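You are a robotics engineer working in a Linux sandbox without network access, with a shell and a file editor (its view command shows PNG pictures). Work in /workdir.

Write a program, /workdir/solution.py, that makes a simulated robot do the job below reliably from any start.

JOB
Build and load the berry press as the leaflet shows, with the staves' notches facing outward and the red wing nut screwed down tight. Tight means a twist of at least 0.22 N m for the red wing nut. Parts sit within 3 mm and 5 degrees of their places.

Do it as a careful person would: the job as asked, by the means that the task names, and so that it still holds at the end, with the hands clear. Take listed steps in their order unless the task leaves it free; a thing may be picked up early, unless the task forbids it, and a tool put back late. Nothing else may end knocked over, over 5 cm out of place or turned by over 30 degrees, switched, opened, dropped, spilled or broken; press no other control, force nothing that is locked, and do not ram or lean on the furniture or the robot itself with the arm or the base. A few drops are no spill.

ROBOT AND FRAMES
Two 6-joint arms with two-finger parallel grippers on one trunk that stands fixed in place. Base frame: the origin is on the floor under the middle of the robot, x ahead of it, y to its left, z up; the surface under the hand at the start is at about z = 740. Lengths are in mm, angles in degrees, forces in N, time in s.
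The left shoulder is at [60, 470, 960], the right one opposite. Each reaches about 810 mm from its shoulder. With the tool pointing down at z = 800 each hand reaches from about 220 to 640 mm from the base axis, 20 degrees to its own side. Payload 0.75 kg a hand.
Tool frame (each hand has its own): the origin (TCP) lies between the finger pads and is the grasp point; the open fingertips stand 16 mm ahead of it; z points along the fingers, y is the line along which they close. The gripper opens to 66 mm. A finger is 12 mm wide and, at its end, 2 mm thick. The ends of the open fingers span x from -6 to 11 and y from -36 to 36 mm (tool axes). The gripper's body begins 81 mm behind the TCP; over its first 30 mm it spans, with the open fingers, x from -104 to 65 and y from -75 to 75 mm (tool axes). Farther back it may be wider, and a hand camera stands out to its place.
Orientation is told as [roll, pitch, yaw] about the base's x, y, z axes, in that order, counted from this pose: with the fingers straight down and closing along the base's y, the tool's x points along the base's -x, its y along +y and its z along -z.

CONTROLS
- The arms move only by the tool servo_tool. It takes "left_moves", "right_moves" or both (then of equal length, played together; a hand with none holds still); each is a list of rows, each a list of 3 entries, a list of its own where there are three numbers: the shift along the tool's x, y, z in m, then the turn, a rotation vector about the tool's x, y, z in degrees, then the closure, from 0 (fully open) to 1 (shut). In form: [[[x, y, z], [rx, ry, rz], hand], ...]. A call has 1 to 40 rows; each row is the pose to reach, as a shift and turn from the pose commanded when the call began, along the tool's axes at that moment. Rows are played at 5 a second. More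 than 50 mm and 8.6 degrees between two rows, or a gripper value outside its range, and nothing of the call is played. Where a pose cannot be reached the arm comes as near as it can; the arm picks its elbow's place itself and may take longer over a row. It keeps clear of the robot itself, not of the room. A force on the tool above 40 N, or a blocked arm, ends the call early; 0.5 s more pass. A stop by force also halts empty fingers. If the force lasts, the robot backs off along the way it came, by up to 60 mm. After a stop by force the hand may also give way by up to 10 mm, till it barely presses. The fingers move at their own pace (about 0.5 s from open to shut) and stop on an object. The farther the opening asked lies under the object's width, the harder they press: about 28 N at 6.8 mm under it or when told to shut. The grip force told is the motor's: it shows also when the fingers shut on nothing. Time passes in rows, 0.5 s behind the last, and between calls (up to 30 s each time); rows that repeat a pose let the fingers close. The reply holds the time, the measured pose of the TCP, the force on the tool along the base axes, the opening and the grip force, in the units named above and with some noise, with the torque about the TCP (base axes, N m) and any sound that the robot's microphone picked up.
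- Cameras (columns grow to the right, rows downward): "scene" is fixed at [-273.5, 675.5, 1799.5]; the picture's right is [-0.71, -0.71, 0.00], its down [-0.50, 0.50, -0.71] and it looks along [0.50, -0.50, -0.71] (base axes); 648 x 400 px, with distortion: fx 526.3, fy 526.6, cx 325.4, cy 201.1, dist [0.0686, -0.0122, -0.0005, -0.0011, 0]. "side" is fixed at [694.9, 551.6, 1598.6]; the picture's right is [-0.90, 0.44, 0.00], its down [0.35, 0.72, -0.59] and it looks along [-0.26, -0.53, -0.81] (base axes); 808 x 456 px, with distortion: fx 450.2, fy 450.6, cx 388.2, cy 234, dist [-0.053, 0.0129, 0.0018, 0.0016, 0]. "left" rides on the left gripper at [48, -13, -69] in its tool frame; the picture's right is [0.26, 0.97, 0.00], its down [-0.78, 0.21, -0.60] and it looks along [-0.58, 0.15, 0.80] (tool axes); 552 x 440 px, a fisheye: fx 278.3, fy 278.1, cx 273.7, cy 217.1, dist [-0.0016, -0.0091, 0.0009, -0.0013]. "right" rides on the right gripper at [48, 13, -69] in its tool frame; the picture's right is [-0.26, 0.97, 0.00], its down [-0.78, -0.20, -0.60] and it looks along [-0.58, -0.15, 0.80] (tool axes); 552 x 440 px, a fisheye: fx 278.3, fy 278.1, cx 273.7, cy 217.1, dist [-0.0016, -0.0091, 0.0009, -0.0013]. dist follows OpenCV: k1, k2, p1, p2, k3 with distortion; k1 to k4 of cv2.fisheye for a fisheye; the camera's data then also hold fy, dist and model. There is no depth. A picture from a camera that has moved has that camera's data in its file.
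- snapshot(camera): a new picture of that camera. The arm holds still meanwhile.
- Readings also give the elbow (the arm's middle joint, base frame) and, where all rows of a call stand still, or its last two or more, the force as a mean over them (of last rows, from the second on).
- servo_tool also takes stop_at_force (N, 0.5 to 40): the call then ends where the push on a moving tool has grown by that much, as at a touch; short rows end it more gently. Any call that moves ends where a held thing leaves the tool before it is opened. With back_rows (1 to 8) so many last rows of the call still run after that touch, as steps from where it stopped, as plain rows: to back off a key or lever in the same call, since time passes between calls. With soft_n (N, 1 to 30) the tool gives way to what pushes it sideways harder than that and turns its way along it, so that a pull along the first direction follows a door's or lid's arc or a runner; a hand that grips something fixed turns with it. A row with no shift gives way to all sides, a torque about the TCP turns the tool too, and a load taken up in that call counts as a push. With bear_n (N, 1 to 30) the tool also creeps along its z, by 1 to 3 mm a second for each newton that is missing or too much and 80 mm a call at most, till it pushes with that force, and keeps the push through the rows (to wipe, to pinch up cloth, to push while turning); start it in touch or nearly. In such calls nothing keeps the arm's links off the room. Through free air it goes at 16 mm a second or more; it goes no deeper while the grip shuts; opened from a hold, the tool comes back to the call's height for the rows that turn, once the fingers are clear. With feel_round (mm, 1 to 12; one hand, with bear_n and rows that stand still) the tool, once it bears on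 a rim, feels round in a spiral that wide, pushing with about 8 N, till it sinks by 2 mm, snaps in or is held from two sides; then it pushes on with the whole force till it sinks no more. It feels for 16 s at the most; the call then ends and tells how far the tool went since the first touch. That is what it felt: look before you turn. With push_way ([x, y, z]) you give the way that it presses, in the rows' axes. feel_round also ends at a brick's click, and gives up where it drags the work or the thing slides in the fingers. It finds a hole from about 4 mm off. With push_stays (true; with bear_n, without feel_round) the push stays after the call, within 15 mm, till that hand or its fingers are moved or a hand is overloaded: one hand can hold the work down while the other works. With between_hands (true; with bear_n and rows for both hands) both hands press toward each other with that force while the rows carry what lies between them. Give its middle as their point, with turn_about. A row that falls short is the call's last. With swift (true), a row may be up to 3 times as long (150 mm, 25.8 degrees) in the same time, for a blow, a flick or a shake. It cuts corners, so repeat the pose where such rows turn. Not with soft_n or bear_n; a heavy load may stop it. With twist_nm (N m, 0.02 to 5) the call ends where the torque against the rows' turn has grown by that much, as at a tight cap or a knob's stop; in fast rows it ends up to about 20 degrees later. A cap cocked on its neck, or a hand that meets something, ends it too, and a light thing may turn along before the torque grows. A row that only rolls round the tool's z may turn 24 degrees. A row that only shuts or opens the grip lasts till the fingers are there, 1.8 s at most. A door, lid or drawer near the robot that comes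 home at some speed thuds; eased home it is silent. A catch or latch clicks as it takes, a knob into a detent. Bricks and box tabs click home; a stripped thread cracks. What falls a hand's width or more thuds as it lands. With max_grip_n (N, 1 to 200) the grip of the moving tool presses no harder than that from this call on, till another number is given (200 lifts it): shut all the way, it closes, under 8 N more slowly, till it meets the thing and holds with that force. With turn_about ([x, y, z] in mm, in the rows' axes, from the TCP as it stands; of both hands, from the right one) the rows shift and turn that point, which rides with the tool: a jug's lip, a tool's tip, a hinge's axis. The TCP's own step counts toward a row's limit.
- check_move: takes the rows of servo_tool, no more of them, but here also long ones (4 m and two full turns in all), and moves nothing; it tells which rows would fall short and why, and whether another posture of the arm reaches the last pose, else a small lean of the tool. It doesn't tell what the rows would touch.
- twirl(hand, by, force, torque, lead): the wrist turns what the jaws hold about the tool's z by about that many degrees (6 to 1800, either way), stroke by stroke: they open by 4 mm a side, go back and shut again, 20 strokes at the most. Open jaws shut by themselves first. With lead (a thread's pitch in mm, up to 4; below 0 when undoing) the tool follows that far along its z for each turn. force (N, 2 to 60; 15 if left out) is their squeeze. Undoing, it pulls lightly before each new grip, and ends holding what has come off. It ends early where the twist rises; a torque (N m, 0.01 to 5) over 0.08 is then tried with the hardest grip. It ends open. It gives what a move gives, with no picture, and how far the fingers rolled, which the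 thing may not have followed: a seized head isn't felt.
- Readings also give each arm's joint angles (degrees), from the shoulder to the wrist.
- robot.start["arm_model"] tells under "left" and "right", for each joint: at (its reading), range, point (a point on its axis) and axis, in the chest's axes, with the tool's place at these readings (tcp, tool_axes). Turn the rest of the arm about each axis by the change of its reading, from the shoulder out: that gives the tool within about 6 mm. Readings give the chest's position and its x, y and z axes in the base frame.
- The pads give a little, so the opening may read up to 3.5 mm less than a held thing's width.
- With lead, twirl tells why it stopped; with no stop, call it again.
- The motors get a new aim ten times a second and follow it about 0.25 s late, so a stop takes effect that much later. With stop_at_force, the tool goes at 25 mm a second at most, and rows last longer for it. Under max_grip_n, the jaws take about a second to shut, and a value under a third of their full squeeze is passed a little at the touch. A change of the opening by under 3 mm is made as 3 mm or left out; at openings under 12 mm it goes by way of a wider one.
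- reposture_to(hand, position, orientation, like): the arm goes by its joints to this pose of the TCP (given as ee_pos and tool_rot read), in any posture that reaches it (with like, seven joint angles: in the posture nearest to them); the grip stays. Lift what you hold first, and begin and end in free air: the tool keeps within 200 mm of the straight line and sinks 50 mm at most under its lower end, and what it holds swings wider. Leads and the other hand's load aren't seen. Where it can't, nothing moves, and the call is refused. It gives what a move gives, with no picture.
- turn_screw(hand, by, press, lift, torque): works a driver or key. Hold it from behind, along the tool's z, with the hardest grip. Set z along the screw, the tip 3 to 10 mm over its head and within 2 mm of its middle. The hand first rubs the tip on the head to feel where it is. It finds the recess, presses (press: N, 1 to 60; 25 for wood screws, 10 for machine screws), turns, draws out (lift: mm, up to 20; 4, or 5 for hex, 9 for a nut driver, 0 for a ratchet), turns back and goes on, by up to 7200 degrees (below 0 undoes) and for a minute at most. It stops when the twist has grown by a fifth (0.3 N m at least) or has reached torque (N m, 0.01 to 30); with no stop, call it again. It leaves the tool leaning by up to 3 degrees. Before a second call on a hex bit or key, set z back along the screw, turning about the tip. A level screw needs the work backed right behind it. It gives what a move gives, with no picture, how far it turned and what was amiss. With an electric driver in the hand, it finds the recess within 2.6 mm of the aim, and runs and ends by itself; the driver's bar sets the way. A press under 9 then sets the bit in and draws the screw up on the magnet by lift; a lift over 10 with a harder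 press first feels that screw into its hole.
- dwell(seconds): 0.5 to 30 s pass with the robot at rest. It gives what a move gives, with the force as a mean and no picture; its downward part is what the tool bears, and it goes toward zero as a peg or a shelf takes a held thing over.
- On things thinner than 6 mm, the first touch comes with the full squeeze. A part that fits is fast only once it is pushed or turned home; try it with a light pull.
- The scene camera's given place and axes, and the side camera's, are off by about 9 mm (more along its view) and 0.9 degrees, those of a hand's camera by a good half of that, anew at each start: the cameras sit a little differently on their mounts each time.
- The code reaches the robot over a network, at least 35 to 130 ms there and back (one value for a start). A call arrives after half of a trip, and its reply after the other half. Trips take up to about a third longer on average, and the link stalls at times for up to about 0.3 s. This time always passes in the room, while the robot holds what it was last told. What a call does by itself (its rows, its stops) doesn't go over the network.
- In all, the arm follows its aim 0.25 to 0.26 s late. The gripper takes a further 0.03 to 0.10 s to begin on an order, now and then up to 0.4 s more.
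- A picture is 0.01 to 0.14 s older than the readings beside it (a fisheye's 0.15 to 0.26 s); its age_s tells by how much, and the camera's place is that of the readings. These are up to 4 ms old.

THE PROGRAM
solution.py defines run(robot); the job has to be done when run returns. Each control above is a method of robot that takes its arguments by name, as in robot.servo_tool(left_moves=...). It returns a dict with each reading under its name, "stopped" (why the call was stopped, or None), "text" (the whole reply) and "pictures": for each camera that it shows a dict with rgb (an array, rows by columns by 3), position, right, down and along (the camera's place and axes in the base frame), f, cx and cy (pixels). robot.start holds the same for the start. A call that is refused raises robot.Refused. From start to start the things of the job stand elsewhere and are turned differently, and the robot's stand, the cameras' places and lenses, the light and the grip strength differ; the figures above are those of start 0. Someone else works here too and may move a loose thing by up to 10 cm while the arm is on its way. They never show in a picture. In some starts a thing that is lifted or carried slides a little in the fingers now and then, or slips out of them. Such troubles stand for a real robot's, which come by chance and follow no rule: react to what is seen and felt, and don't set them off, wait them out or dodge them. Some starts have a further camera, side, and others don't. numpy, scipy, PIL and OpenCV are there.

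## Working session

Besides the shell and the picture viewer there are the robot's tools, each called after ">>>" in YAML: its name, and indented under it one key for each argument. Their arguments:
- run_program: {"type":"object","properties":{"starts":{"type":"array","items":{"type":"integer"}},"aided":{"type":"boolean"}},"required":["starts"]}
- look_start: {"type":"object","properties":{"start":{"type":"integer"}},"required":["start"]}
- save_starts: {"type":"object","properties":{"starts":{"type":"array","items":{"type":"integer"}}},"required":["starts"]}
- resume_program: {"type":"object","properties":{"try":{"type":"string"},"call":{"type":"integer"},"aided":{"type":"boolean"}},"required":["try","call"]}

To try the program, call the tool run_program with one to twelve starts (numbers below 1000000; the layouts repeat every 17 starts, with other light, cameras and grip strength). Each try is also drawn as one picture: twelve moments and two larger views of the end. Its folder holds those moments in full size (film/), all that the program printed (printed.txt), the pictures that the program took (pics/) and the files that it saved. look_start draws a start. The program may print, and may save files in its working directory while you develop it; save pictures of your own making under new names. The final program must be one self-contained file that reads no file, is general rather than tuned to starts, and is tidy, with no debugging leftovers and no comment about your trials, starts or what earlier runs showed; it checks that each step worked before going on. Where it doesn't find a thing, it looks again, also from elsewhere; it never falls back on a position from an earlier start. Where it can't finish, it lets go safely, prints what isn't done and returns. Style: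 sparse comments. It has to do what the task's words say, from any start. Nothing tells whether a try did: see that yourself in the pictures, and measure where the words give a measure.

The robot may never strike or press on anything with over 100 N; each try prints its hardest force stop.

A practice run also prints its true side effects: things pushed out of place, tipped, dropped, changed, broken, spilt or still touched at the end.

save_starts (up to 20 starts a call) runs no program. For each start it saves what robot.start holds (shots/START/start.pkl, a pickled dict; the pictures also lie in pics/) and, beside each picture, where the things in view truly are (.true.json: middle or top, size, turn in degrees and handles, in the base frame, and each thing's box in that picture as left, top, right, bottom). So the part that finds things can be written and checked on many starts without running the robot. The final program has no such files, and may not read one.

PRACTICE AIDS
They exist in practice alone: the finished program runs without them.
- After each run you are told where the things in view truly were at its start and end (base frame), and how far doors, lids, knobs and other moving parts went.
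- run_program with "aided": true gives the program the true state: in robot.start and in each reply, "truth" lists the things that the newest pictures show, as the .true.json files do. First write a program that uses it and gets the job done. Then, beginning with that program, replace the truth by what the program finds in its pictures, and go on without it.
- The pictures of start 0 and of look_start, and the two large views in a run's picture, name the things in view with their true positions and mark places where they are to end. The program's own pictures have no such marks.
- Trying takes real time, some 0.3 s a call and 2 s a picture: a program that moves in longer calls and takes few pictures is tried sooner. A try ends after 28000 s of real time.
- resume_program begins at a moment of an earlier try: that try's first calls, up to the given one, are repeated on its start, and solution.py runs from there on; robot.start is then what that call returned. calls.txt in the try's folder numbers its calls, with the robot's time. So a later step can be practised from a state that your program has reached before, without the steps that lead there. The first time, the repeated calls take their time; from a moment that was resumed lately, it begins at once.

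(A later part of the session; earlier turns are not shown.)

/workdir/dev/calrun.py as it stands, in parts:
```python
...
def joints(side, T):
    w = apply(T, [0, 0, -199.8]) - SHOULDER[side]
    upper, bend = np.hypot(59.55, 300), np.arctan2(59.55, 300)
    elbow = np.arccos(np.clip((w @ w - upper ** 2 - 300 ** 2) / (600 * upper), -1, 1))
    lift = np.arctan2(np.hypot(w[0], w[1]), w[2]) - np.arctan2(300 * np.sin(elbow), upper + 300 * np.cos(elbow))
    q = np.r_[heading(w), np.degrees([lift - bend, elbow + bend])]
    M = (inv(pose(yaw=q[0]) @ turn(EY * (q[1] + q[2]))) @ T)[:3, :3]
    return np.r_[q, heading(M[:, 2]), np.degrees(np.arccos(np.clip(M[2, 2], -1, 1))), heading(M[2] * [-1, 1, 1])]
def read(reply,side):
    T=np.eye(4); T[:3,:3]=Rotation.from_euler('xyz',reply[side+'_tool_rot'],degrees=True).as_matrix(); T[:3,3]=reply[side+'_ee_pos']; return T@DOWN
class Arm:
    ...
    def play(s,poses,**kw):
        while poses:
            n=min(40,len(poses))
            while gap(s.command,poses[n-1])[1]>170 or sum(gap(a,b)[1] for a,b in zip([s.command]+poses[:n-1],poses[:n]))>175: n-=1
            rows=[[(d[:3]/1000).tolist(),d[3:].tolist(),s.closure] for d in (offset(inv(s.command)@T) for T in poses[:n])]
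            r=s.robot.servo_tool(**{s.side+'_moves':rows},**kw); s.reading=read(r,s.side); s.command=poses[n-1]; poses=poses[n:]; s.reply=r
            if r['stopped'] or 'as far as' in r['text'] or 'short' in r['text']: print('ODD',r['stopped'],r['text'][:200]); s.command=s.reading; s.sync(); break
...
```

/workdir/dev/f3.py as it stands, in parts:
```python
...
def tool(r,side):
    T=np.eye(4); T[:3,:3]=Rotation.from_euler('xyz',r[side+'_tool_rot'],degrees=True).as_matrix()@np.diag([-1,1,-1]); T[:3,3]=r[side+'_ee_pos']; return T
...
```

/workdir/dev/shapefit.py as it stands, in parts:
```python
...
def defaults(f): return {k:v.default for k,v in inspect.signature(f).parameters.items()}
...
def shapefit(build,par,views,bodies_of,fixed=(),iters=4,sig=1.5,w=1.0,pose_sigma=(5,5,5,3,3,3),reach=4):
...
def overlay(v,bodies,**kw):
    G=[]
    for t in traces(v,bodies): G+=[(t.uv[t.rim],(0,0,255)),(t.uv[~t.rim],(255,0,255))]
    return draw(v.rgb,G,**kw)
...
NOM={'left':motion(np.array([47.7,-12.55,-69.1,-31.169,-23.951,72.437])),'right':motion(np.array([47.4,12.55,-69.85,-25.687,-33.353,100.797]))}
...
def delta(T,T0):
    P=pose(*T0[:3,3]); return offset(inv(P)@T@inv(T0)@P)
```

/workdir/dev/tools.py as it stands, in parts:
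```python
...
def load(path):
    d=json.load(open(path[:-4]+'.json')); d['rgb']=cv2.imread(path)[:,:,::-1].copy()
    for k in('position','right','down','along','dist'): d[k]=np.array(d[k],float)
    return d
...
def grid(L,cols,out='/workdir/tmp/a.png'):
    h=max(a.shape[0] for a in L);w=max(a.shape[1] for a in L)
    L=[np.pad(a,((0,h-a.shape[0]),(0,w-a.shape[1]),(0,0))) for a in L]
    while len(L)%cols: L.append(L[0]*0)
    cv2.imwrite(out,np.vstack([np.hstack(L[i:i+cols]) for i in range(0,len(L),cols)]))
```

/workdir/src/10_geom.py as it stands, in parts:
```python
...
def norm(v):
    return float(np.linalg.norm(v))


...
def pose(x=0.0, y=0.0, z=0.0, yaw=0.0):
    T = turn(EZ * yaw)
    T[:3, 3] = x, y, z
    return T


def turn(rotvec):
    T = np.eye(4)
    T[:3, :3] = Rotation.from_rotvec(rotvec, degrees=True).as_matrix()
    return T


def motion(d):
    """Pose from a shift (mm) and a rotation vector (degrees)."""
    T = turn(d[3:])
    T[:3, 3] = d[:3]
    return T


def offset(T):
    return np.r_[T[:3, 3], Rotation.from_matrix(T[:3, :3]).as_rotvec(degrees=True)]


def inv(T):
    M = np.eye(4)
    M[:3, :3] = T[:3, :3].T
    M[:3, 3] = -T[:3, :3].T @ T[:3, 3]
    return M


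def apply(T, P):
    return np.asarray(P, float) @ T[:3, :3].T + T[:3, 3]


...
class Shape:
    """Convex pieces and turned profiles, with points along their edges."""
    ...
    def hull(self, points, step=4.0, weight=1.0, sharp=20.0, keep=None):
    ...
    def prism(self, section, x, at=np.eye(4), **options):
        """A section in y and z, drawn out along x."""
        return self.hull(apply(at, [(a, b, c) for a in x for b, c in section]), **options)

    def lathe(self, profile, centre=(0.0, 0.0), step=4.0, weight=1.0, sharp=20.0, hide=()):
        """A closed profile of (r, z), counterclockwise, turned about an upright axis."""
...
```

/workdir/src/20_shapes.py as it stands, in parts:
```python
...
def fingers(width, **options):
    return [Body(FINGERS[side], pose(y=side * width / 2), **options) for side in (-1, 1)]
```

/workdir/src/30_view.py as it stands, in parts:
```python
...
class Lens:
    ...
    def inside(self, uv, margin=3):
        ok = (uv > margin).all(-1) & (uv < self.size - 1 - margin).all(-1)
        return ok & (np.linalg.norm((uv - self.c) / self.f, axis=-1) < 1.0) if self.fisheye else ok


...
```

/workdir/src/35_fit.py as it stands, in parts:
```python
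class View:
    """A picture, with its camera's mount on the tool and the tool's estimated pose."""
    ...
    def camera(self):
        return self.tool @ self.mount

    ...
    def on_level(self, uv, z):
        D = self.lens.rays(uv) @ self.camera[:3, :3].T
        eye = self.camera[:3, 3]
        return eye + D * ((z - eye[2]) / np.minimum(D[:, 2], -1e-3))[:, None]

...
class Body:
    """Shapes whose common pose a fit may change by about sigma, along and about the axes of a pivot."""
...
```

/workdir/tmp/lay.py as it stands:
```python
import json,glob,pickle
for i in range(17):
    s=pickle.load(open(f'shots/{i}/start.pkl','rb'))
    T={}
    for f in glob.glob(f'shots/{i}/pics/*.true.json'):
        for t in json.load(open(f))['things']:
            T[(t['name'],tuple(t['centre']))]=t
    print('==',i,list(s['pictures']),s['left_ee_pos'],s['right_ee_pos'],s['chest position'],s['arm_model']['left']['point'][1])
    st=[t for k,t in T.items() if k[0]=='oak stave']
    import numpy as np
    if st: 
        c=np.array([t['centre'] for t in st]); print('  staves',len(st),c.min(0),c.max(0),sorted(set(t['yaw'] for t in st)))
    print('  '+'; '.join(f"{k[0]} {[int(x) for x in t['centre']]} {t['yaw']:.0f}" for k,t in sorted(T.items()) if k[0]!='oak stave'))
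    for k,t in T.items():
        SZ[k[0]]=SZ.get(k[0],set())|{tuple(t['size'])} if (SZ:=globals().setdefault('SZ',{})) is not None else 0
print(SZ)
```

>>> run_program:
  starts: [0,1,2,3,4,5,6,7,8]
  aided: true

```text
start 0: the program ran to its end; ended at 35 s after 30 calls; force stops 0; side effects: none; picture: runs/011_start0/film.png
truly, at the start (base frame, mm): press base middle [372.0, 18.0, 848.0], turned -84.0 degrees; oak stave middle [458.0, 373.0, 795.0], turned -63.0 degrees; oak stave middle [479.0, 334.0, 795.0], turned -63.0 degrees; oak stave middle [499.0, 295.0, 795.0], turned -63.0 degrees; oak stave middle [519.0, 255.0, 795.0], turned -63.0 degrees; oak stave middle [539.0, 216.0, 795.0], turned -63.0 degrees; oak stave middle [512.0, 400.0, 795.0], turned -63.0 degrees; oak stave middle [532.0, 361.0, 795.0], turned -63.0 degrees; oak stave middle [552.0, 322.0, 795.0], turned -63.0 degrees; oak stave middle [572.0, 283.0, 795.0], turned -63.0 degrees; oak stave middle [592.0, 244.0, 795.0], turned -63.0 degrees; green hoop middle [291.0, 272.0, 748.0], turned -82.0 degrees; pulp bag middle [336.0, -188.0, 775.0], turned -89.0 degrees; half board middle [301.0, -461.0, 760.0], turned -73.0 degrees; press block middle [383.0, -319.0, 758.0], turned 79.0 degrees; pulp bag middle [266.0, -189.0, 775.0], turned 91.0 degrees
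truly, at the end (base frame, mm): press base middle [372.0, 18.0, 848.0], turned -84.0 degrees; oak stave middle [458.0, 373.0, 795.0], turned -63.0 degrees; oak stave middle [479.0, 334.0, 795.0], turned -63.0 degrees; oak stave middle [499.0, 295.0, 795.0], turned -63.0 degrees; oak stave middle [519.0, 255.0, 795.0], turned -63.0 degrees; oak stave middle [539.0, 216.0, 795.0], turned -63.0 degrees; oak stave middle [512.0, 400.0, 795.0], turned -63.0 degrees; oak stave middle [532.0, 361.0, 795.0], turned -63.0 degrees; oak stave middle [552.0, 322.0, 795.0], turned -63.0 degrees; oak stave middle [572.0, 283.0, 795.0], turned -63.0 degrees; oak stave middle [592.0, 244.0, 795.0], turned -63.0 degrees; green hoop middle [291.0, 272.0, 748.0], turned -82.0 degrees; pulp bag middle [336.0, -188.0, 775.0], turned -89.0 degrees; half board middle [301.0, -461.0, 760.0], turned -73.0 degrees; press block middle [383.0, -319.0, 758.0], turned 79.0 degrees; pulp bag middle [266.0, -189.0, 775.0], turned 91.0 degrees

start 1: the program ran to its end; ended at 35 s after 30 calls; force stops 0; side effects: none; picture: runs/011_start1/film.png
truly, at the start (base frame, mm): press base middle [545.0, 54.0, 848.0], turned -100.0 degrees; oak stave middle [613.0, 442.0, 795.0], turned -110.0 degrees; oak stave middle [598.0, 400.0, 795.0], turned -110.0 degrees; oak stave middle [583.0, 359.0, 795.0], turned -110.0 degrees; oak stave middle [569.0, 317.0, 795.0], turned -110.0 degrees; oak stave middle [554.0, 276.0, 795.0], turned -110.0 degrees; oak stave middle [669.0, 421.0, 795.0], turned -110.0 degrees; oak stave middle [655.0, 380.0, 795.0], turned -110.0 degrees; oak stave middle [640.0, 339.0, 795.0], turned -110.0 degrees; oak stave middle [625.0, 297.0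, 795.0], turned -110.0 degrees; oak stave middle [610.0, 256.0, 795.0], turned -110.0 degrees; green hoop middle [414.0, 346.0, 748.0], turned 104.0 degrees; pulp bag middle [446.0, -154.0, 775.0], turned -82.0 degrees; half board middle [366.0, -307.0, 760.0], turned -89.0 degrees; press block middle [603.0, -326.0, 758.0], turned 108.0 degrees; pulp bag middle [377.0, -164.0, 775.0], turned 98.0 degrees
truly, at the end (base frame, mm): press base middle [545.0, 54.0, 848.0], turned -100.0 degrees; oak stave middle [613.0, 442.0, 795.0], turned -110.0 degrees; oak stave middle [598.0, 400.0, 795.0], turned -110.0 degrees; oak stave middle [583.0, 359.0, 795.0], turned -110.0 degrees; oak stave middle [569.0, 317.0, 795.0], turned -110.0 degrees; oak stave middle [554.0, 276.0, 795.0], turned -110.0 degrees; oak stave middle [669.0, 421.0, 795.0], turned -110.0 degrees; oak stave middle [655.0, 380.0, 795.0], turned -110.0 degrees; oak stave middle [640.0, 339.0, 795.0], turned -110.0 degrees; oak stave middle [625.0, 297.0, 795.0], turned -110.0 degrees; oak stave middle [610.0, 256.0, 795.0], turned -110.0 degrees; green hoop middle [414.0, 346.0, 748.0], turned 104.0 degrees; pulp bag middle [446.0, -154.0, 775.0], turned -82.0 degrees; half board middle [366.0, -307.0, 760.0], turned -89.0 degrees; press block middle [603.0, -326.0, 758.0], turned 108.0 degrees; pulp bag middle [377.0, -164.0, 775.0], turned 98.0 degrees

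start 2: the program ran to its end; ended at 36 s after 30 calls; force stops 0; side effects: none; picture: runs/011_start2/film.png
truly, at the start (base frame, mm): press base middle [453.0, 164.0, 848.0], turned -84.0 degrees; oak stave middle [494.0, 549.0, 795.0], turned -91.0 degrees; oak stave middle [493.0, 505.0, 795.0], turned -91.0 degrees; oak stave middle [492.0, 461.0, 795.0], turned -91.0 degrees; oak stave middle [491.0, 417.0, 795.0], turned -91.0 degrees; oak stave middle [490.0, 373.0, 795.0], turned -91.0 degrees; oak stave middle [554.0, 548.0, 795.0], turned -91.0 degrees; oak stave middle [553.0, 504.0, 795.0], turned -91.0 degrees; oak stave middle [552.0, 460.0, 795.0], turned -91.0 degrees; oak stave middle [551.0, 416.0, 795.0], turned -91.0 degrees; oak stave middle [550.0, 372.0, 795.0], turned -91.0 degrees; green hoop middle [336.0, 445.0, 748.0], turned -89.0 degrees; pulp bag middle [336.0, -64.0, 775.0], turned -104.0 degrees; half board middle [371.0, -217.0, 760.0], turned -83.0 degrees; press block middle [484.0, 3.0, 758.0], turned 132.0 degrees; pulp bag middle [268.0, -47.0, 775.0], turned 76.0 degrees
truly, at the end (base frame, mm): press base middle [453.0, 164.0, 848.0], turned -84.0 degrees; oak stave middle [494.0, 549.0, 795.0], turned -91.0 degrees; oak stave middle [493.0, 505.0, 795.0], turned -91.0 degrees; oak stave middle [492.0, 461.0, 795.0], turned -91.0 degrees; oak stave middle [491.0, 417.0, 795.0], turned -91.0 degrees; oak stave middle [490.0, 373.0, 795.0], turned -91.0 degrees; oak stave middle [554.0, 548.0, 795.0], turned -91.0 degrees; oak stave middle [553.0, 504.0, 795.0], turned -91.0 degrees; oak stave middle [552.0, 460.0, 795.0], turned -91.0 degrees; oak stave middle [551.0, 416.0, 795.0],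 turned -91.0 degrees; oak stave middle [550.0, 372.0, 795.0], turned -91.0 degrees; green hoop middle [336.0, 445.0, 748.0], turned -89.0 degrees; pulp bag middle [336.0, -64.0, 775.0], turned -104.0 degrees; half board middle [371.0, -217.0, 760.0], turned -83.0 degrees; press block middle [484.0, 3.0, 758.0], turned 132.0 degrees; pulp bag middle [268.0, -47.0, 775.0], turned 76.0 degrees

start 3: the program ran to its end; ended at 34 s after 30 calls; force stops 0; side effects: none; picture: runs/011_start3/film.png
truly, at the start (base frame, mm): press base middle [378.0, -57.0, 848.0], turned -89.0 degrees; oak stave middle [531.0, 282.0, 795.0], turned -90.0 degrees; oak stave middle [531.0, 238.0, 795.0], turned -90.0 degrees; oak stave middle [531.0, 194.0, 795.0], turned -90.0 degrees; oak stave middle [531.0, 150.0, 795.0], turned -90.0 degrees; oak stave middle [531.0, 106.0, 795.0], turned -90.0 degrees; oak stave middle [591.0, 282.0, 795.0], turned -90.0 degrees; oak stave middle [591.0, 238.0, 795.0], turned -90.0 degrees; oak stave middle [591.0, 194.0, 795.0], turned -90.0 degrees; oak stave middle [591.0, 150.0, 795.0], turned -90.0 degrees; oak stave middle [591.0, 106.0, 795.0], turned -90.0 degrees; green hoop middle [372.0, 237.0, 748.0], turned -99.0 degrees; pulp bag middle [423.0, -265.0, 775.0], turned -85.0 degrees; half board middle [264.0, -538.0, 760.0], turned 87.0 degrees; press block middle [590.0, -11.0, 758.0], turned 23.0 degrees; pulp bag middle [353.0, -271.0, 775.0], turned 95.0 degrees
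truly, at the end (base frame, mm): press base middle [378.0, -57.0, 848.0], turned -89.0 degrees; oak stave middle [531.0, 282.0, 795.0], turned -90.0 degrees; oak stave middle [531.0, 238.0, 795.0], turned -90.0 degrees; oak stave middle [531.0, 194.0, 795.0], turned -90.0 degrees; oak stave middle [531.0, 150.0, 795.0], turned -90.0 degrees; oak stave middle [531.0, 106.0, 795.0], turned -90.0 degrees; oak stave middle [591.0, 282.0, 795.0], turned -90.0 degrees; oak stave middle [591.0, 238.0, 795.0], turned -90.0 degrees; oak stave middle [591.0, 194.0, 795.0], turned -90.0 degrees; oak stave middle [591.0, 150.0, 795.0], turned -90.0 degrees; oak stave middle [591.0, 106.0, 795.0], turned -90.0 degrees; green hoop middle [372.0, 237.0, 748.0], turned -99.0 degrees; pulp bag middle [423.0, -265.0, 775.0], turned -85.0 degrees; half board middle [264.0, -538.0, 760.0], turned 87.0 degrees; press block middle [590.0, -11.0, 758.0], turned 23.0 degrees; pulp bag middle [353.0, -271.0, 775.0], turned 95.0 degrees

start 4: the program ran to its end; ended at 36 s after 30 calls; force stops 0; side effects: none; picture: runs/011_start4/film.png
truly, at the start (base frame, mm): press base middle [475.0, 123.0, 848.0], turned -82.0 degrees; oak stave middle [488.0, 487.0, 795.0], turned -75.0 degrees; oak stave middle [499.0, 445.0, 795.0], turned -75.0 degrees; oak stave middle [511.0, 402.0, 795.0], turned -75.0 degrees; oak stave middle [522.0, 360.0, 795.0], turned -75.0 degrees; oak stave middle [533.0, 317.0, 795.0], turned -75.0 degrees; oak stave middle [546.0, 503.0, 795.0], turned -75.0 degrees; oak stave middle [557.0, 460.0, 795.0], turned -75.0 degrees; oak stave middle [568.0, 418.0, 795.0], turned -75.0 degrees; oak stave middle [580.0, 375.0, 795.0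], turned -75.0 degrees; oak stave middle [591.0, 333.0, 795.0], turned -75.0 degrees; green hoop middle [347.0, 362.0, 748.0], turned -93.0 degrees; pulp bag middle [401.0, -84.0, 775.0], turned -80.0 degrees; half board middle [383.0, -263.0, 760.0], turned 153.0 degrees; press block middle [551.0, -87.0, 758.0], turned 150.0 degrees; pulp bag middle [332.0, -97.0, 775.0], turned 100.0 degrees
truly, at the end (base frame, mm): press base middle [475.0, 123.0, 848.0], turned -82.0 degrees; oak stave middle [488.0, 487.0, 795.0], turned -75.0 degrees; oak stave middle [499.0, 445.0, 795.0], turned -75.0 degrees; oak stave middle [511.0, 402.0, 795.0], turned -75.0 degrees; oak stave middle [522.0, 360.0, 795.0], turned -75.0 degrees; oak stave middle [533.0, 317.0, 795.0], turned -75.0 degrees; oak stave middle [546.0, 503.0, 795.0], turned -75.0 degrees; oak stave middle [557.0, 460.0, 795.0], turned -75.0 degrees; oak stave middle [568.0, 418.0, 795.0], turned -75.0 degrees; oak stave middle [580.0, 375.0, 795.0], turned -75.0 degrees; oak stave middle [591.0, 333.0, 795.0], turned -75.0 degrees; green hoop middle [347.0, 362.0, 748.0], turned -93.0 degrees; pulp bag middle [401.0, -84.0, 775.0], turned -80.0 degrees; half board middle [383.0, -263.0, 760.0], turned 153.0 degrees; press block middle [551.0, -87.0, 758.0], turned 150.0 degrees; pulp bag middle [332.0, -97.0, 775.0], turned 100.0 degrees

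start 5: the program ran to its end; ended at 34 s after 30 calls; force stops 0; side effects: none; picture: runs/011_start5/film.png
truly, at the start (base frame, mm): press base middle [369.0, 162.0, 848.0], turned -94.0 degrees; oak stave middle [454.0, 512.0, 795.0], turned -86.0 degrees; oak stave middle [457.0, 468.0, 795.0], turned -86.0 degrees; oak stave middle [460.0, 424.0, 795.0], turned -86.0 degrees; oak stave middle [463.0, 380.0, 795.0], turned -86.0 degrees; oak stave middle [467.0, 336.0, 795.0], turned -86.0 degrees; oak stave middle [514.0, 516.0, 795.0], turned -86.0 degrees; oak stave middle [517.0, 472.0, 795.0], turned -86.0 degrees; oak stave middle [520.0, 429.0, 795.0], turned -86.0 degrees; oak stave middle [523.0, 385.0, 795.0], turned -86.0 degrees; oak stave middle [527.0, 341.0, 795.0], turned -86.0 degrees; green hoop middle [336.0, 388.0, 748.0], turned 88.0 degrees; pulp bag middle [349.0, -34.0, 775.0], turned -85.0 degrees; half board middle [244.0, -195.0, 760.0], turned -78.0 degrees; press block middle [508.0, -83.0, 758.0], turned 112.0 degrees; pulp bag middle [279.0, -39.0, 775.0], turned 95.0 degrees
truly, at the end (base frame, mm): press base middle [369.0, 162.0, 848.0], turned -94.0 degrees; oak stave middle [454.0, 512.0, 795.0], turned -86.0 degrees; oak stave middle [457.0, 468.0, 795.0], turned -86.0 degrees; oak stave middle [460.0, 424.0, 795.0], turned -86.0 degrees; oak stave middle [463.0, 380.0, 795.0], turned -86.0 degrees; oak stave middle [467.0, 336.0, 795.0], turned -86.0 degrees; oak stave middle [514.0, 516.0, 795.0], turned -86.0 degrees; oak stave middle [517.0, 472.0, 795.0], turned -86.0 degrees; oak stave middle [520.0, 429.0, 795.0], turned -86.0 degrees; oak stave middle [523.0, 385.0, 795.0],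 turned -86.0 degrees; oak stave middle [527.0, 341.0, 795.0], turned -86.0 degrees; green hoop middle [336.0, 388.0, 748.0], turned 88.0 degrees; pulp bag middle [349.0, -34.0, 775.0], turned -85.0 degrees; half board middle [244.0, -195.0, 760.0], turned -78.0 degrees; press block middle [508.0, -83.0, 758.0], turned 112.0 degrees; pulp bag middle [279.0, -39.0, 775.0], turned 95.0 degrees

start 6: the program ran to its end; ended at 34 s after 30 calls; force stops 0; side effects: none; picture: runs/011_start6/film.png
truly, at the start (base frame, mm): press base middle [411.0, 52.0, 848.0], turned -108.0 degrees; oak stave middle [501.0, 445.0, 795.0], turned -94.0 degrees; oak stave middle [498.0, 401.0, 795.0], turned -94.0 degrees; oak stave middle [496.0, 358.0, 795.0], turned -94.0 degrees; oak stave middle [493.0, 314.0, 795.0], turned -94.0 degrees; oak stave middle [490.0, 270.0, 795.0], turned -94.0 degrees; oak stave middle [561.0, 442.0, 795.0], turned -94.0 degrees; oak stave middle [558.0, 398.0, 795.0], turned -94.0 degrees; oak stave middle [555.0, 354.0, 795.0], turned -94.0 degrees; oak stave middle [553.0, 310.0, 795.0], turned -94.0 degrees; oak stave middle [550.0, 266.0, 795.0], turned -94.0 degrees; green hoop middle [351.0, 320.0, 748.0], turned -107.0 degrees; pulp bag middle [337.0, -167.0, 775.0], turned -87.0 degrees; half board middle [494.0, -262.0, 760.0], turned -176.0 degrees; press block middle [496.0, -126.0, 758.0], turned -130.0 degrees; pulp bag middle [267.0, -171.0, 775.0], turned 93.0 degrees
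truly, at the end (base frame, mm): press base middle [411.0, 52.0, 848.0], turned -108.0 degrees; oak stave middle [501.0, 445.0, 795.0], turned -94.0 degrees; oak stave middle [498.0, 401.0, 795.0], turned -94.0 degrees; oak stave middle [496.0, 358.0, 795.0], turned -94.0 degrees; oak stave middle [493.0, 314.0, 795.0], turned -94.0 degrees; oak stave middle [490.0, 270.0, 795.0], turned -94.0 degrees; oak stave middle [561.0, 442.0, 795.0], turned -94.0 degrees; oak stave middle [558.0, 398.0, 795.0], turned -94.0 degrees; oak stave middle [555.0, 354.0, 795.0], turned -94.0 degrees; oak stave middle [553.0, 310.0, 795.0], turned -94.0 degrees; oak stave middle [550.0, 266.0, 795.0], turned -94.0 degrees; green hoop middle [351.0, 320.0, 748.0], turned -107.0 degrees; pulp bag middle [337.0, -167.0, 775.0], turned -87.0 degrees; half board middle [494.0, -262.0, 760.0], turned -176.0 degrees; press block middle [496.0, -126.0, 758.0], turned -130.0 degrees; pulp bag middle [267.0, -171.0, 775.0], turned 93.0 degrees

start 7: the program ran to its end; ended at 36 s after 30 calls; force stops 0; side effects: none; picture: runs/011_start7/film.png
truly, at the start (base frame, mm): press base middle [329.0, -51.0, 848.0], turned -78.0 degrees; oak stave middle [448.0, 342.0, 795.0], turned -92.0 degrees; oak stave middle [446.0, 298.0, 795.0], turned -92.0 degrees; oak stave middle [445.0, 254.0, 795.0], turned -92.0 degrees; oak stave middle [443.0, 210.0, 795.0], turned -92.0 degrees; oak stave middle [441.0, 166.0, 795.0], turned -92.0 degrees; oak stave middle [508.0, 339.0, 795.0], turned -92.0 degrees; oak stave middle [506.0, 295.0, 795.0], turned -92.0 degrees; oak stave middle [505.0, 251.0, 795.0], turned -92.0 degrees; oak stave middle [503.0, 207.0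, 795.0], turned -92.0 degrees; oak stave middle [501.0, 163.0, 795.0], turned -92.0 degrees; green hoop middle [252.0, 192.0, 748.0], turned -77.0 degrees; pulp bag middle [294.0, -299.0, 775.0], turned -107.0 degrees; half board middle [421.0, -509.0, 760.0], turned -7.0 degrees; press block middle [531.0, -9.0, 758.0], turned 172.0 degrees; pulp bag middle [227.0, -279.0, 775.0], turned 73.0 degrees
truly, at the end (base frame, mm): press base middle [329.0, -51.0, 848.0], turned -78.0 degrees; oak stave middle [448.0, 342.0, 795.0], turned -92.0 degrees; oak stave middle [446.0, 298.0, 795.0], turned -92.0 degrees; oak stave middle [445.0, 254.0, 795.0], turned -92.0 degrees; oak stave middle [443.0, 210.0, 795.0], turned -92.0 degrees; oak stave middle [441.0, 166.0, 795.0], turned -92.0 degrees; oak stave middle [508.0, 339.0, 795.0], turned -92.0 degrees; oak stave middle [506.0, 295.0, 795.0], turned -92.0 degrees; oak stave middle [505.0, 251.0, 795.0], turned -92.0 degrees; oak stave middle [503.0, 207.0, 795.0], turned -92.0 degrees; oak stave middle [501.0, 163.0, 795.0], turned -92.0 degrees; green hoop middle [252.0, 192.0, 748.0], turned -77.0 degrees; pulp bag middle [294.0, -299.0, 775.0], turned -107.0 degrees; half board middle [421.0, -509.0, 760.0], turned -7.0 degrees; press block middle [531.0, -9.0, 758.0], turned 172.0 degrees; pulp bag middle [227.0, -279.0, 775.0], turned 73.0 degrees

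start 8: the program ran to its end; ended at 37 s after 30 calls; force stops 0; side effects: none; picture: runs/011_start8/film.png
truly, at the start (base frame, mm): press base middle [456.0, 134.0, 848.0], turned -88.0 degrees; oak stave middle [557.0, 459.0, 795.0], turned -95.0 degrees; oak stave middle [554.0, 415.0, 795.0], turned -95.0 degrees; oak stave middle [550.0, 371.0, 795.0], turned -95.0 degrees; oak stave middle [547.0, 327.0, 795.0], turned -95.0 degrees; oak stave middle [543.0, 284.0, 795.0], turned -95.0 degrees; oak stave middle [617.0, 454.0, 795.0], turned -95.0 degrees; oak stave middle [614.0, 410.0, 795.0], turned -95.0 degrees; oak stave middle [610.0, 366.0, 795.0], turned -95.0 degrees; oak stave middle [607.0, 323.0, 795.0], turned -95.0 degrees; oak stave middle [603.0, 279.0, 795.0], turned -95.0 degrees; green hoop middle [415.0, 388.0, 748.0], turned -87.0 degrees; pulp bag middle [421.0, -117.0, 775.0], turned -87.0 degrees; half board middle [359.0, -314.0, 760.0], turned -92.0 degrees; press block middle [594.0, -76.0, 758.0], turned 89.0 degrees; pulp bag middle [351.0, -121.0, 775.0], turned 93.0 degrees
truly, at the end (base frame, mm): press base middle [456.0, 134.0, 848.0], turned -88.0 degrees; oak stave middle [557.0, 459.0, 795.0], turned -95.0 degrees; oak stave middle [554.0, 415.0, 795.0], turned -95.0 degrees; oak stave middle [550.0, 371.0, 795.0], turned -95.0 degrees; oak stave middle [547.0, 327.0, 795.0], turned -95.0 degrees; oak stave middle [543.0, 284.0, 795.0], turned -95.0 degrees; oak stave middle [617.0, 454.0, 795.0], turned -95.0 degrees; oak stave middle [614.0, 410.0, 795.0], turned -95.0 degrees; oak stave middle [610.0, 366.0, 795.0], turned -95.0 degrees; oak stave middle [607.0, 323.0, 795.0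], turned -95.0 degrees; oak stave middle [603.0, 279.0, 795.0], turned -95.0 degrees; green hoop middle [415.0, 388.0, 748.0], turned -87.0 degrees; pulp bag middle [421.0, -117.0, 775.0], turned -87.0 degrees; half board middle [359.0, -314.0, 760.0], turned -92.0 degrees; press block middle [594.0, -76.0, 758.0], turned 89.0 degrees; pulp bag middle [351.0, -121.0, 775.0], turned 93.0 degrees
```

```bash
cd /workdir
cat > src/22_base.py <<'E'


def base_shape():
    s = Shape('green').lathe([(0, 39.7), (91.6, 39.7), (93.5, 46), (97, 62), (91.5, 62), (91.5, FLOOR), (0, FLOOR)], hide=(5,), sharp=40)
    top, slant = 67.3, np.tan(np.radians(18))
    for k in range(10):
        at = pose(yaw=18 + 36 * k)
        wall = [(77.3, FLOOR), (77.3, top), (72.1, top), (70.2, 64.6), (70.2, FLOOR)]
        s.hull(apply(at, [(r, side * r * slant, z) for side in (-1, 1) for r, z in wall]), sharp=35,
               keep=lambda a, b: min(a[2], b[2]) > 60 and norm(a - b) > 20)
        lip = [(50.6, FLOOR), (50.6, top), (54.2, top), (55.2, 65.5), (55.2, FLOOR)]
        s.hull(apply(at, [(r, y, z) for y in (-10, 10) for r, z in lip]), sharp=35, keep=lambda a, b: max(a[2], b[2]) > 60)
        wedge = [(59, 3.2, FLOOR), (59, 3.2, 64), (59.6, 2.2, top), (73.4, 7.9, FLOOR), (73.4, 7.9, 64), (73.4, 6.7, top)]
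        s.hull(apply(pose(yaw=36 * k), [(r, side * y, z) for side in (-1, 1) for r, y, z in wedge]), sharp=35,
               keep=lambda a, b: min(a[2], b[2]) > 66)
    s.prism([(-9.1, FLOOR), (9.1, FLOOR), (6.4, 57.4), (-6.4, 57.4)], (-46, 46))
    leg = [(105.7, 10, 2.5), (88, 10, 2.5), (76.6, 12.8, 39.7), (50, 12.8, 39.7)]
    for a in (90, 210, 330):
        s.hull(apply(pose(yaw=a), [(r, side * y, z) for side in (-1, 1) for r, y, z in leg]), keep=lambda a, b: min(a[2], b[2]) < 30)
    return s


FLOOR, SPINDLE_TOP = 50.0, 216.0
BASE = base_shape()
SPINDLE = Shape('steel').lathe([(0, 57), (6.9, 57), (6.9, SPINDLE_TOP - 4), (3.9, SPINDLE_TOP), (0, SPINDLE_TOP)], hide=(1,))
E
cd dev; cat > data.py <<'E'
from shapefit import *
from lay import truth
exec(open('/workdir/dev/calrun.py').read())
def survey(n): return pickle.load(open(f'/workdir/runs/011_start{n}/sv.pkl','rb'))
def cal(n): return pickle.load(open(f'/workdir/runs/010_start{n}/cal.pkl','rb'))
def tablewhite(d):
    v=View(d['pic'],d['reading'],NOM[d['side']]); u=np.mgrid[60:500:6,20:200:6].reshape(2,-1).T
    P=v.on_level(u,740); ok=v.lens.inside(u)&(P[:,0]>280)&(P[:,0]<650)&(abs(P[:,1])<500)
    L=np.log(d['pic']['rgb'][u[ok,1],u[ok,0]]+10.); return np.median(L,0) if ok.sum()>50 else np.full(3,np.nan)
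if __name__=='__main__':
  for n in range(9):
    D=survey(n)
    for s in('left','right'):
        W=np.array([tablewhite(d) for d in D if d['side']==s]); print(n,s,(np.exp(np.nanmedian(W,0))-10).round(),W.mean(1).round(2),(W[:,0]-W[:,1]).round(2),(W[:,2]-W[:,1]).round(2))
  D=cal(0); lag=np.array([joints(d['side'],d['reading'])-joints(d['side'],d['command']) for d in D]); dq=np.array([d['dq'] for d in D])
  for n in (0,7,12):
   for s in ('left','right'):
    D=[d for d in cal(n) if d['side']==s]; lag=np.array([joints(d['side'],d['reading'])-joints(d['side'],d['command']) for d in D]); dq=np.array([d['dq'] for d in D])
    o=[]
    for j in range(6):
        k=abs(dq[:,j])>2; A=np.c_[np.ones(k.sum()),-np.sign(dq[k,j])]; x=np.linalg.lstsq(A,lag[k,j],rcond=None)[0]; o.append('%.2f %.2f ~%.2f |'%(*x,(lag[k,j]-A@x).std()))
    print(n,s[0],*o)
E
python3 data.py
```

```text
0 left [158. 139. 106.] [5.09 5.06 4.95 4.59 4.71 4.97] [0.11 0.12 0.11 0.18 0.21 0.14] [-0.22 -0.23 -0.24 -0.32 -0.29 -0.26]
0 right [173. 152. 119.] [5.04 5.03 5.09 4.88 5.07 5.12] [0.12 0.12 0.13 0.12 0.12 0.11] [-0.23 -0.23 -0.24 -0.25 -0.23 -0.21]
1 left [171. 151. 118.] [5.17 5.13 5.17 4.93 4.9  4.83] [0.06 0.07 0.07 0.09 0.13 0.26] [-0.21 -0.21 -0.22 -0.26 -0.28 -0.42]
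1 right [188. 142.  96.] [4.99 5.05 5.   4.89 4.95 5.09] [0.27 0.27 0.26 0.27 0.28 0.26] [-0.35 -0.35 -0.36 -0.36 -0.35 -0.33]
2 left [153. 130.  92.] [4.9  4.97 5.08 4.75 4.73 4.88] [0.16 0.09 0.09 0.14 0.16 0.14] [-0.33 -0.25 -0.25 -0.27 -0.34 -0.31]
2 right [173. 147. 101.] [5.05 5.02 5.02 4.88 4.96 4.94] [0.14 0.15 0.16 0.16 0.15 0.15] [-0.32 -0.34 -0.34 -0.36 -0.36 -0.33]
3 left [224. 208. 168.] [5.37 5.37 5.31 4.96 5.3  5.42] [0.07 0.07 0.08 0.17 0.08 0.06] [-0.18 -0.2  -0.21 -0.3  -0.22 -0.18]
3 right [139. 132. 108.] [4.93 4.9  4.9  4.64 4.92 5.12] [ 0.05  0.06  0.04 -0.01  0.04  0.04] [-0.2  -0.19 -0.2  -0.21 -0.18 -0.17]
4 left [151. 134. 106.] [5.   5.01 5.09 4.87 4.63 4.66] [0.11 0.1  0.1  0.1  0.14 0.26] [-0.22 -0.21 -0.21 -0.23 -0.34 -0.36]
4 right [175. 157. 120.] [4.96 5.1  5.07 4.98 5.07 5.14] [0.11 0.1  0.1  0.1  0.1  0.09] [-0.25 -0.25 -0.25 -0.26 -0.25 -0.24]
5 left [136. 120.  93.] [4.78 4.69 4.74 4.88 4.92 4.89] [0.16 0.08 0.08 0.07 0.07 0.08] [-0.26 -0.29 -0.27 -0.2  -0.22 -0.22]
5 right [162. 153. 123.] [5.12 5.05 5.05 4.98 5.06 5.02] [0.05 0.05 0.06 0.07 0.05 0.06] [-0.18 -0.2  -0.21 -0.2  -0.19 -0.19]
6 left [174. 155. 124.] [5.13 5.15 5.18 4.91 5.01 4.95] [0.07 0.05 0.05 0.07 0.15 0.12] [-0.17 -0.17 -0.17 -0.2  -0.25 -0.25]
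6 right [170. 162. 132.] [5.15 5.1  5.13 4.92 5.1  5.02] [0.04 0.05 0.05 0.05 0.05 0.04] [-0.17 -0.18 -0.19 -0.21 -0.19 -0.17]
7 left [179. 166. 136.] [5.27 5.13 5.14 4.89 5.1  5.27] [0.06 0.07 0.07 0.15 0.09 0.06] [-0.16 -0.19 -0.19 -0.3  -0.21 -0.16]
7 right [165. 155. 129.] [5.18 4.99 5.01 4.95 5.16 5.12] [0.06 0.07 0.07 0.09 0.06 0.06] [-0.16 -0.17 -0.18 -0.2  -0.16 -0.16]
8 left [156. 140. 112.] [5.08 5.2  5.11 4.86 4.67 4.71] [0.07 0.06 0.06 0.09 0.11 0.27] [-0.21 -0.19 -0.19 -0.2  -0.35 -0.4 ]
8 right [152. 132.  96.] [4.92 4.9  4.9  4.84 4.9  4.89] [0.13 0.13 0.14 0.13 0.13 0.13] [-0.29 -0.29 -0.29 -0.28 -0.29 -0.3 ]
0 l -0.03 -0.03 ~0.18 | 1.14 0.72 ~0.24 | 0.45 0.33 ~0.48 | 0.01 0.16 ~0.15 | 0.04 0.33 ~0.31 | -0.10 0.08 ~0.16 |
0 r 0.07 -0.04 ~0.13 | 1.02 0.88 ~0.24 | 0.86 0.50 ~0.42 | -0.06 0.18 ~0.12 | -0.20 0.22 ~0.29 | 0.02 0.24 ~0.19 |
7 l -0.06 0.01 ~0.11 | 1.15 0.75 ~0.27 | 0.44 0.44 ~0.44 | 0.09 0.18 ~0.16 | -0.01 0.08 ~0.27 | -0.01 0.22 ~0.18 |
7 r -0.06 0.01 ~0.12 | 0.91 0.70 ~0.26 | 0.69 0.51 ~0.38 | -0.01 0.15 ~0.16 | -0.13 0.24 ~0.27 | -0.05 0.13 ~0.22 |
12 l 0.02 -0.00 ~0.15 | 0.99 0.87 ~0.49 | 0.43 0.59 ~0.92 | 0.07 0.21 ~0.20 | 0.09 0.26 ~0.51 | -0.12 0.18 ~0.31 |
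12 r 0.13 0.01 ~0.12 | 1.14 0.81 ~0.34 | 0.62 0.45 ~0.69 | -0.03 0.18 ~0.16 | -0.02 0.14 ~0.45 | 0.13 0.20 ~0.17 |
```

```bash
cd /workdir/dev; cat > cal1.py <<'E'
from data import *
out={}
for n in (0,7,12):
  for s in('left','right'):
    D=[d for d in cal(n) if d['side']==s]
    white=np.nanmedian([tablewhite(d) for d in D],0); white=white-white.mean()+np.array([.15,.03,-.18])*-1
    pic=dict(D[0]['pic'],rgb=np.max([d['pic']['rgb'] for d in D],0))
    v=View(pic,np.eye(4),NOM[s]); F=fingers(65.9); fit(v,F,(3,3,3,.4,.4,.4),reach=30); M=v.camera; print(n,s,offset(v.tool),np.round([b.score for b in F],2),v.spread)
    sc=[]
    for d in D:
        best=None
        for tr in range(6):
            T=d['reading'] if tr==0 else pose(*d['reading'][:3,3])@motion(np.random.randn(6)*[3,3,3,2,2,2])@pose(*-d['reading'][:3,3])@d['reading']
            v=View(d['pic'],T,M,white,own=fingers(65.9,held=True,seen=0)); b=Body([(BASE,np.eye(4)),(SPINDLE,np.eye(4))],d['B']); fit(v,[b],(10,10,10,4,4,4),reach=40)
            if best is None or b.score>best[0]: best=(b.score,v.tool,v.spread)
            if b.score>.62: break
        d['score'],d['true'],d['spread']=best; sc.append(best[0]); del d['pic']
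    print(np.round(sc,2)); out[n,s]=D
pickle.dump(out,open('cal1.pkl','wb'))
E
time python3 cal1.py
```

```text
0 left [ 0.66 -1.65  0.35  0.23  0.34 -0.59] [0.88 0.87] [0.1  0.08 0.25 0.17 0.15 0.16]
[0.73 0.76 0.76 0.75 0.71 0.75 0.71 0.7  0.74 0.74 0.74 0.75 0.76 0.73 0.75 0.74 0.76 0.72]
0 right [ 0.15  1.3  -0.92 -0.93  0.45  0.4 ] [0.58 0.81] [0.11 0.09 0.31 0.21 0.2  0.19]
[0.74 0.73 0.72 0.72 0.73 0.73 0.75 0.71 0.69 0.69 0.75 0.76 0.76 0.73 0.75 0.74 0.73 0.73]
7 left [ 5.49  2.13 -4.84  0.03  0.11  0.13] [0.49 0.57] [0.14 0.16 0.41 0.23 0.25 0.27]
[0.72 0.72 0.72 0.71 0.72 0.71 0.69 0.65 0.67 0.66 0.66 0.71 0.71 0.71 0.69 0.69 0.67 0.69]
7 right [ 2.85 -2.86  2.13 -0.07  0.01 -0.01] [0.06 0.3 ] [0.6  0.39 1.68 0.33 0.37 0.33]
[0.71 0.72 0.71 0.72 0.74 0.71 0.69 0.67 0.71 0.72 0.71 0.7  0.71 0.72 0.75 0.74 0.72 0.72]
12 left [ 4.2   3.31  2.77  0.06  0.1  -0.1 ] [0.31 0.44] [0.17 0.18 0.5  0.25 0.27 0.31]
[0.72 0.73 0.75 0.75 0.75 0.74 0.68 0.66 0.68 0.68 0.72 0.73 0.74 0.71 0.72 0.72 0.76 0.69]
12 right [-5.84  0.17 11.52 -0.51 -0.1   0.12] [0.5  0.41] [0.17 0.12 0.39 0.22 0.25 0.27]
[0.72 0.74 0.66 0.64 0.71 0.71 0.7  0.71 0.7  0.7  0.7  0.73 0.76 0.74 0.7  0.64 0.72 0.71]
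real	0m16.862s
user	0m17.120s
sys	0m0.156s
```

```bash
cd /workdir/dev; cat > m1.py <<'E'
from data import *
L=[]
for n,s in ((0,'right'),(7,'left'),(7,'right'),(12,'left'),(12,'right'),(3,'left')):
    D=[d for d in (cal(n) if n==12 else survey(n)) if d['side']==s][:6]
    pic=dict(D[0]['pic'],rgb=np.max([d['pic']['rgb'] for d in D],0))
    v=View(pic,np.eye(4),NOM[s]); F=fingers(65.9); L.append(overlay(v,F,s=.9,gamma=.8,crop=(0,90,552,440),label=f'{n}{s}'))
grid(L,3)
E
python3 m1.py
```

```text
(no output)
```

View /workdir/tmp/a.png

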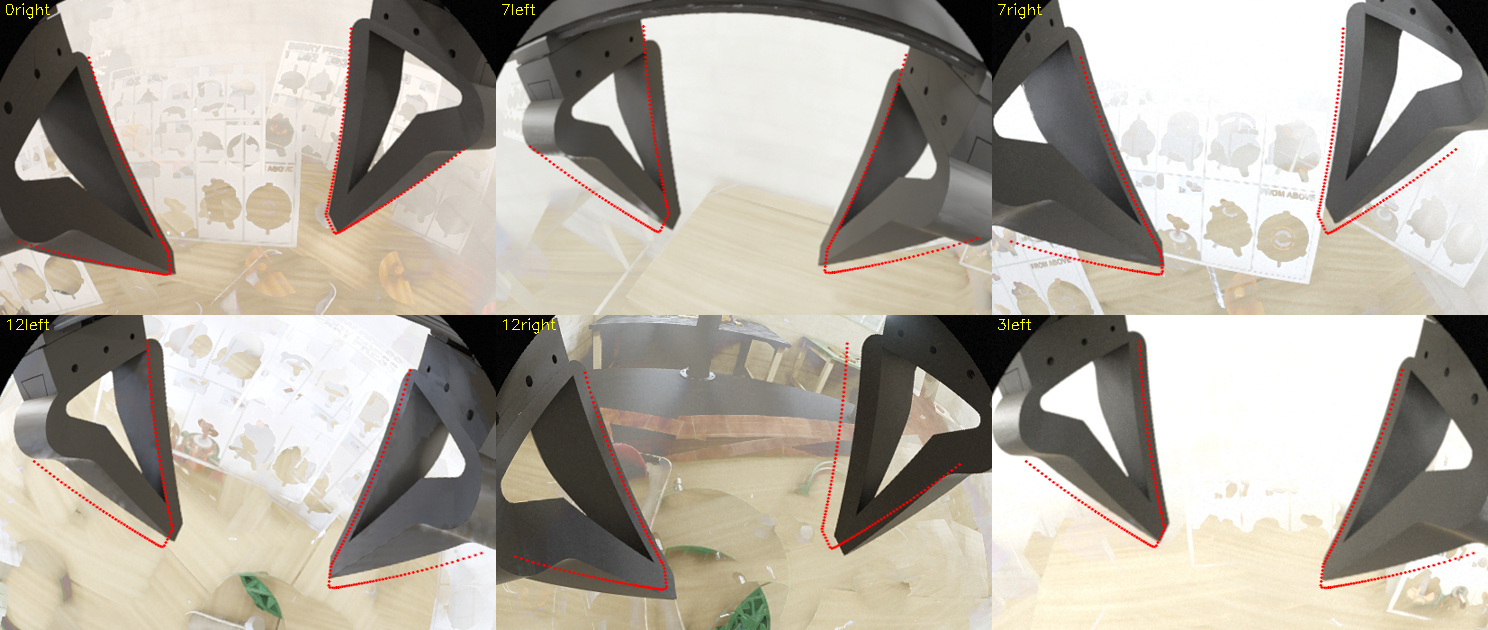

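```bash
cd /workdir/dev; cat > ../src/32_colours.py <<'E'


def above(x, level, soft):
    return np.clip((x - level) / (2 * soft) + 0.5, 0, 1)


# Tones are logarithms, counted from the table's colour.
COLOURS = {
    'green': lambda light, red, blue: above(-red, 0.22, 0.08),
    'dark': lambda light, red, blue: above(-light, 0.5, 0.25),
    'steel': lambda light, red, blue: 0.5 + 0 * light,
    'oak': lambda light, red, blue: above(red, 0.2, 0.08),
    'walnut': lambda light, red, blue: above(red, 0.2, 0.08),
    'red': lambda light, red, blue: above(red, 0.5, 0.2),
    'berry': lambda light, red, blue: above(red + blue, 0.4, 0.1),
    'beech': lambda light, red, blue: above(red - blue, 0.12, 0.06),
    'grey': lambda light, red, blue: above(blue - red, 0.12, 0.06),
}
E
cat >> data.py <<'E'
def whiteof(D): return np.nanmedian([tablewhite(d) for d in D[:3]],0)
def mountof(D,white,side,show=False):
    pic=dict(D[0]['pic'],rgb=np.mean([d['pic']['rgb'] for d in D],0)); best=None
    for dz in (0,-6,6):
        v=View(pic,np.eye(4),NOM[side]@pose(z=dz),white); F=fingers(65.9); fit(v,F,(4,4,4,.35,.35,.35),reach=36)
        sc=min(b.score for b in F)
        if show: print('   ',offset(v.camera@inv(NOM[side])),offset(inv(NOM[side])@v.camera),np.round([b.score for b in F],2))
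        if best is None or sc>best[0]: best=(sc,v.camera)
    return best[1]
E
cat > m2.py <<'E'
from data import *
for n in range(9):
  for s in('left','right'):
    D=[d for d in survey(n) if d['side']==s]; w=whiteof(D); pic=dict(D[0]['pic'],rgb=np.mean([d['pic']['rgb'] for d in D],0)); o=[]
    for dz in (0,-6,6):
        v=View(pic,np.eye(4),NOM[s]@pose(z=dz),w); F=fingers(65.9); fit(v,F,(4,4,4,.35,.35,.35),reach=36); o.append((offset(inv(NOM[s])@v.camera),min(b.score for b in F)))
    print(n,s[0],o[0][0],np.round([x[1] for x in o],2),np.round([norm(x[0]-o[0][0]) for x in o[1:]],2))
E
python3 m2.py
```

```text
0 l [-1.73 -0.82 -0.09  0.22  0.22 -0.51] [0.83 0.85 0.82] [0.09 0.1 ]
0 r [ 0.41  1.19 -1.1   0.67  0.49  0.85] [0.91 0.91 0.91] [0.03 0.02]
1 l [-1.63  1.49 -1.03  0.2  -0.22 -0.29] [0.89 0.89 0.89] [0.03 0.03]
1 r [ 2.74  1.25 -2.52  0.15  0.12  0.21] [0.91 0.91 0.91] [0.03 0.03]
2 l [ 1.26 -0.52 -0.55  0.19  0.27 -0.72] [0.9 0.9 0.9] [0.03 0.03]
2 r [4.81 1.92 5.17 0.04 0.04 0.45] [0.87 0.87 0.87] [0.03 0.03]
3 l [ 0.33 -1.52 -2.79  0.3   0.41 -0.12] [0.84 0.85 0.84] [0.06 0.05]
3 r [ 0.11 -6.98 -1.15  0.35 -0.1   0.08] [0.71 0.71 0.71] [0.05 0.05]
4 l [-2.12 -1.31 -2.93  0.45  0.32 -0.88] [0.83 0.84 0.83] [0.08 0.07]
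4 r [ 0.56 -1.52 -5.37  0.72  0.1  -0.39] [0.87 0.87 0.87] [0.05 0.05]
5 l [ 0.74 -2.07  6.04  0.41 -0.15 -0.18] [0.88 0.87 0.88] [0.03 0.03]
5 r [-0.25  0.53 -7.99  0.54 -0.    0.89] [0.9 0.9 0.9] [0.03 0.03]
6 l [-0.25 -1.66 -8.02  0.42  0.35 -0.59] [0.73 0.74 0.73] [0.04 0.04]
6 r [-5.37 -4.99 -1.09  0.44 -0.31  0.05] [0.76 0.76 0.75] [0.06 0.07]
7 l [  0.74   1.68 -13.87   0.49   0.44  -0.49] [0.88 0.88 0.88] [0.05 0.06]
7 r [ 1.87 -3.44  2.74  0.34  0.06  0.88] [0.88 0.88 0.88] [0.03 0.04]
8 l [ 1.66  1.36 -4.99 -0.02  0.28 -0.28] [0.9 0.9 0.9] [0.03 0.03]
8 r [-0.94 -5.36  5.39  0.69  0.02 -0.02] [0.8 0.8 0.8] [0.08 0.06]
```

```bash
cd /workdir/dev; cat > m3.py <<'E'
from data import *
def build(xa=11,xb=1.7,y0=0,t=2,xc=25.5,yc=4.6,Yc=16,xd=-21,yd=5.5,Yd=20,zt=16):
    o=[]
    for side in(-1,1):
        blade=[(xa,y0,zt),(xb,y0,zt),(xa,y0+t,zt),(xb,y0+t,zt),(xc,yc,-42),(xc,Yc,-42),(xd,yd,-54),(xd,Yd,-54)]
        o.append((Shape('dark').hull([(x,side*y,z) for x,y,z in blade],step=1.5,sharp=120,keep=lambda a,b:max(a[2],b[2])>0),pose(y=side*32.95)))
    return o
V=[];N=[]
for n in range(9):
  for s in('left','right'):
    D=[d for d in survey(n) if d['side']==s]; w=whiteof(D); pic=dict(D[0]['pic'],rgb=np.mean([d['pic']['rgb'] for d in D],0))
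    V.append(View(pic,NOM[s],np.eye(4),w)); N.append(s)
par=defaults(build)
for it in range(14):
    S=build(**par)
    for v,s in zip(V,N):
        v.tool=NOM[s]; fit(v,[Body(S,np.eye(4))],(4,4,4,.5,.5,.5),reach=36)
    E=np.array([delta(v.tool,NOM[s]) for v,s in zip(V,N)])
    if it in(0,13): print(E[::2].mean(0),E[1::2].mean(0),E.std(0))
    for v,e in zip(V,E): v.tool=pose(*v.tool[:3,3])@turn(-e[3:]*.5)@pose(*-v.tool[:3,3])@v.tool
    import io,contextlib
    with contextlib.redirect_stdout(io.StringIO() if it not in(0,13) else sys.stdout):
        par=shapefit(build,par,V,[[np.eye(4)]]*len(V),fixed=('zt',),iters=1,w=1.2,sig=3,pose_sigma=(4,4,4,.02,.02,.02),reach=8)
L=[overlay(v,[Body(build(**par),np.eye(4))],s=3,gamma=.7,crop=c) for v in (V[7],V[12]) for c in((130,120,230,230),(320,120,420,230))]
grid(L,4)
E
python3 m3.py
```

```text
[ 1.93 -0.82 -2.42  0.15  0.36 -0.59] [ 1.64  0.98  0.4  -0.39  0.48  0.31] [3.06 1.96 4.65 0.4  0.29 0.57]
scores [0.83 0.82 0.89 0.91 0.86 0.87 0.86 0.81 0.8  0.87 0.88 0.83 0.8  0.84 0.86 0.82 0.91 0.85]
xa=11.2(0.8), xb=1.6(0.9), y0=0.1(0.3), t=1.8(0.3), xc=24.6(0.9), yc=4.6(3.0), Yc=20.3(0.6), xd=-21.9(0.9), yd=6.0(0.4), Yd=20.0(3.0)
[ 2.9  -0.75 -1.17 -0.12 -0.08 -0.19] [ 2.56  0.97  1.74 -0.08  0.04 -0.05] [3.39 1.99 4.7  0.3  0.22 0.36]
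scores [0.89 0.86 0.87 0.88 0.89 0.88 0.88 0.9  0.87 0.85 0.89 0.87 0.86 0.9  0.87 0.89 0.89 0.9 ]
xa=11.5(0.8), xb=1.8(0.9), y0=-0.0(0.3), t=2.1(0.3), xc=22.9(0.9), yc=4.6(3.0), Yc=27.8(0.7), xd=-23.1(0.9), yd=6.9(0.4), Yd=20.0(3.0)
```

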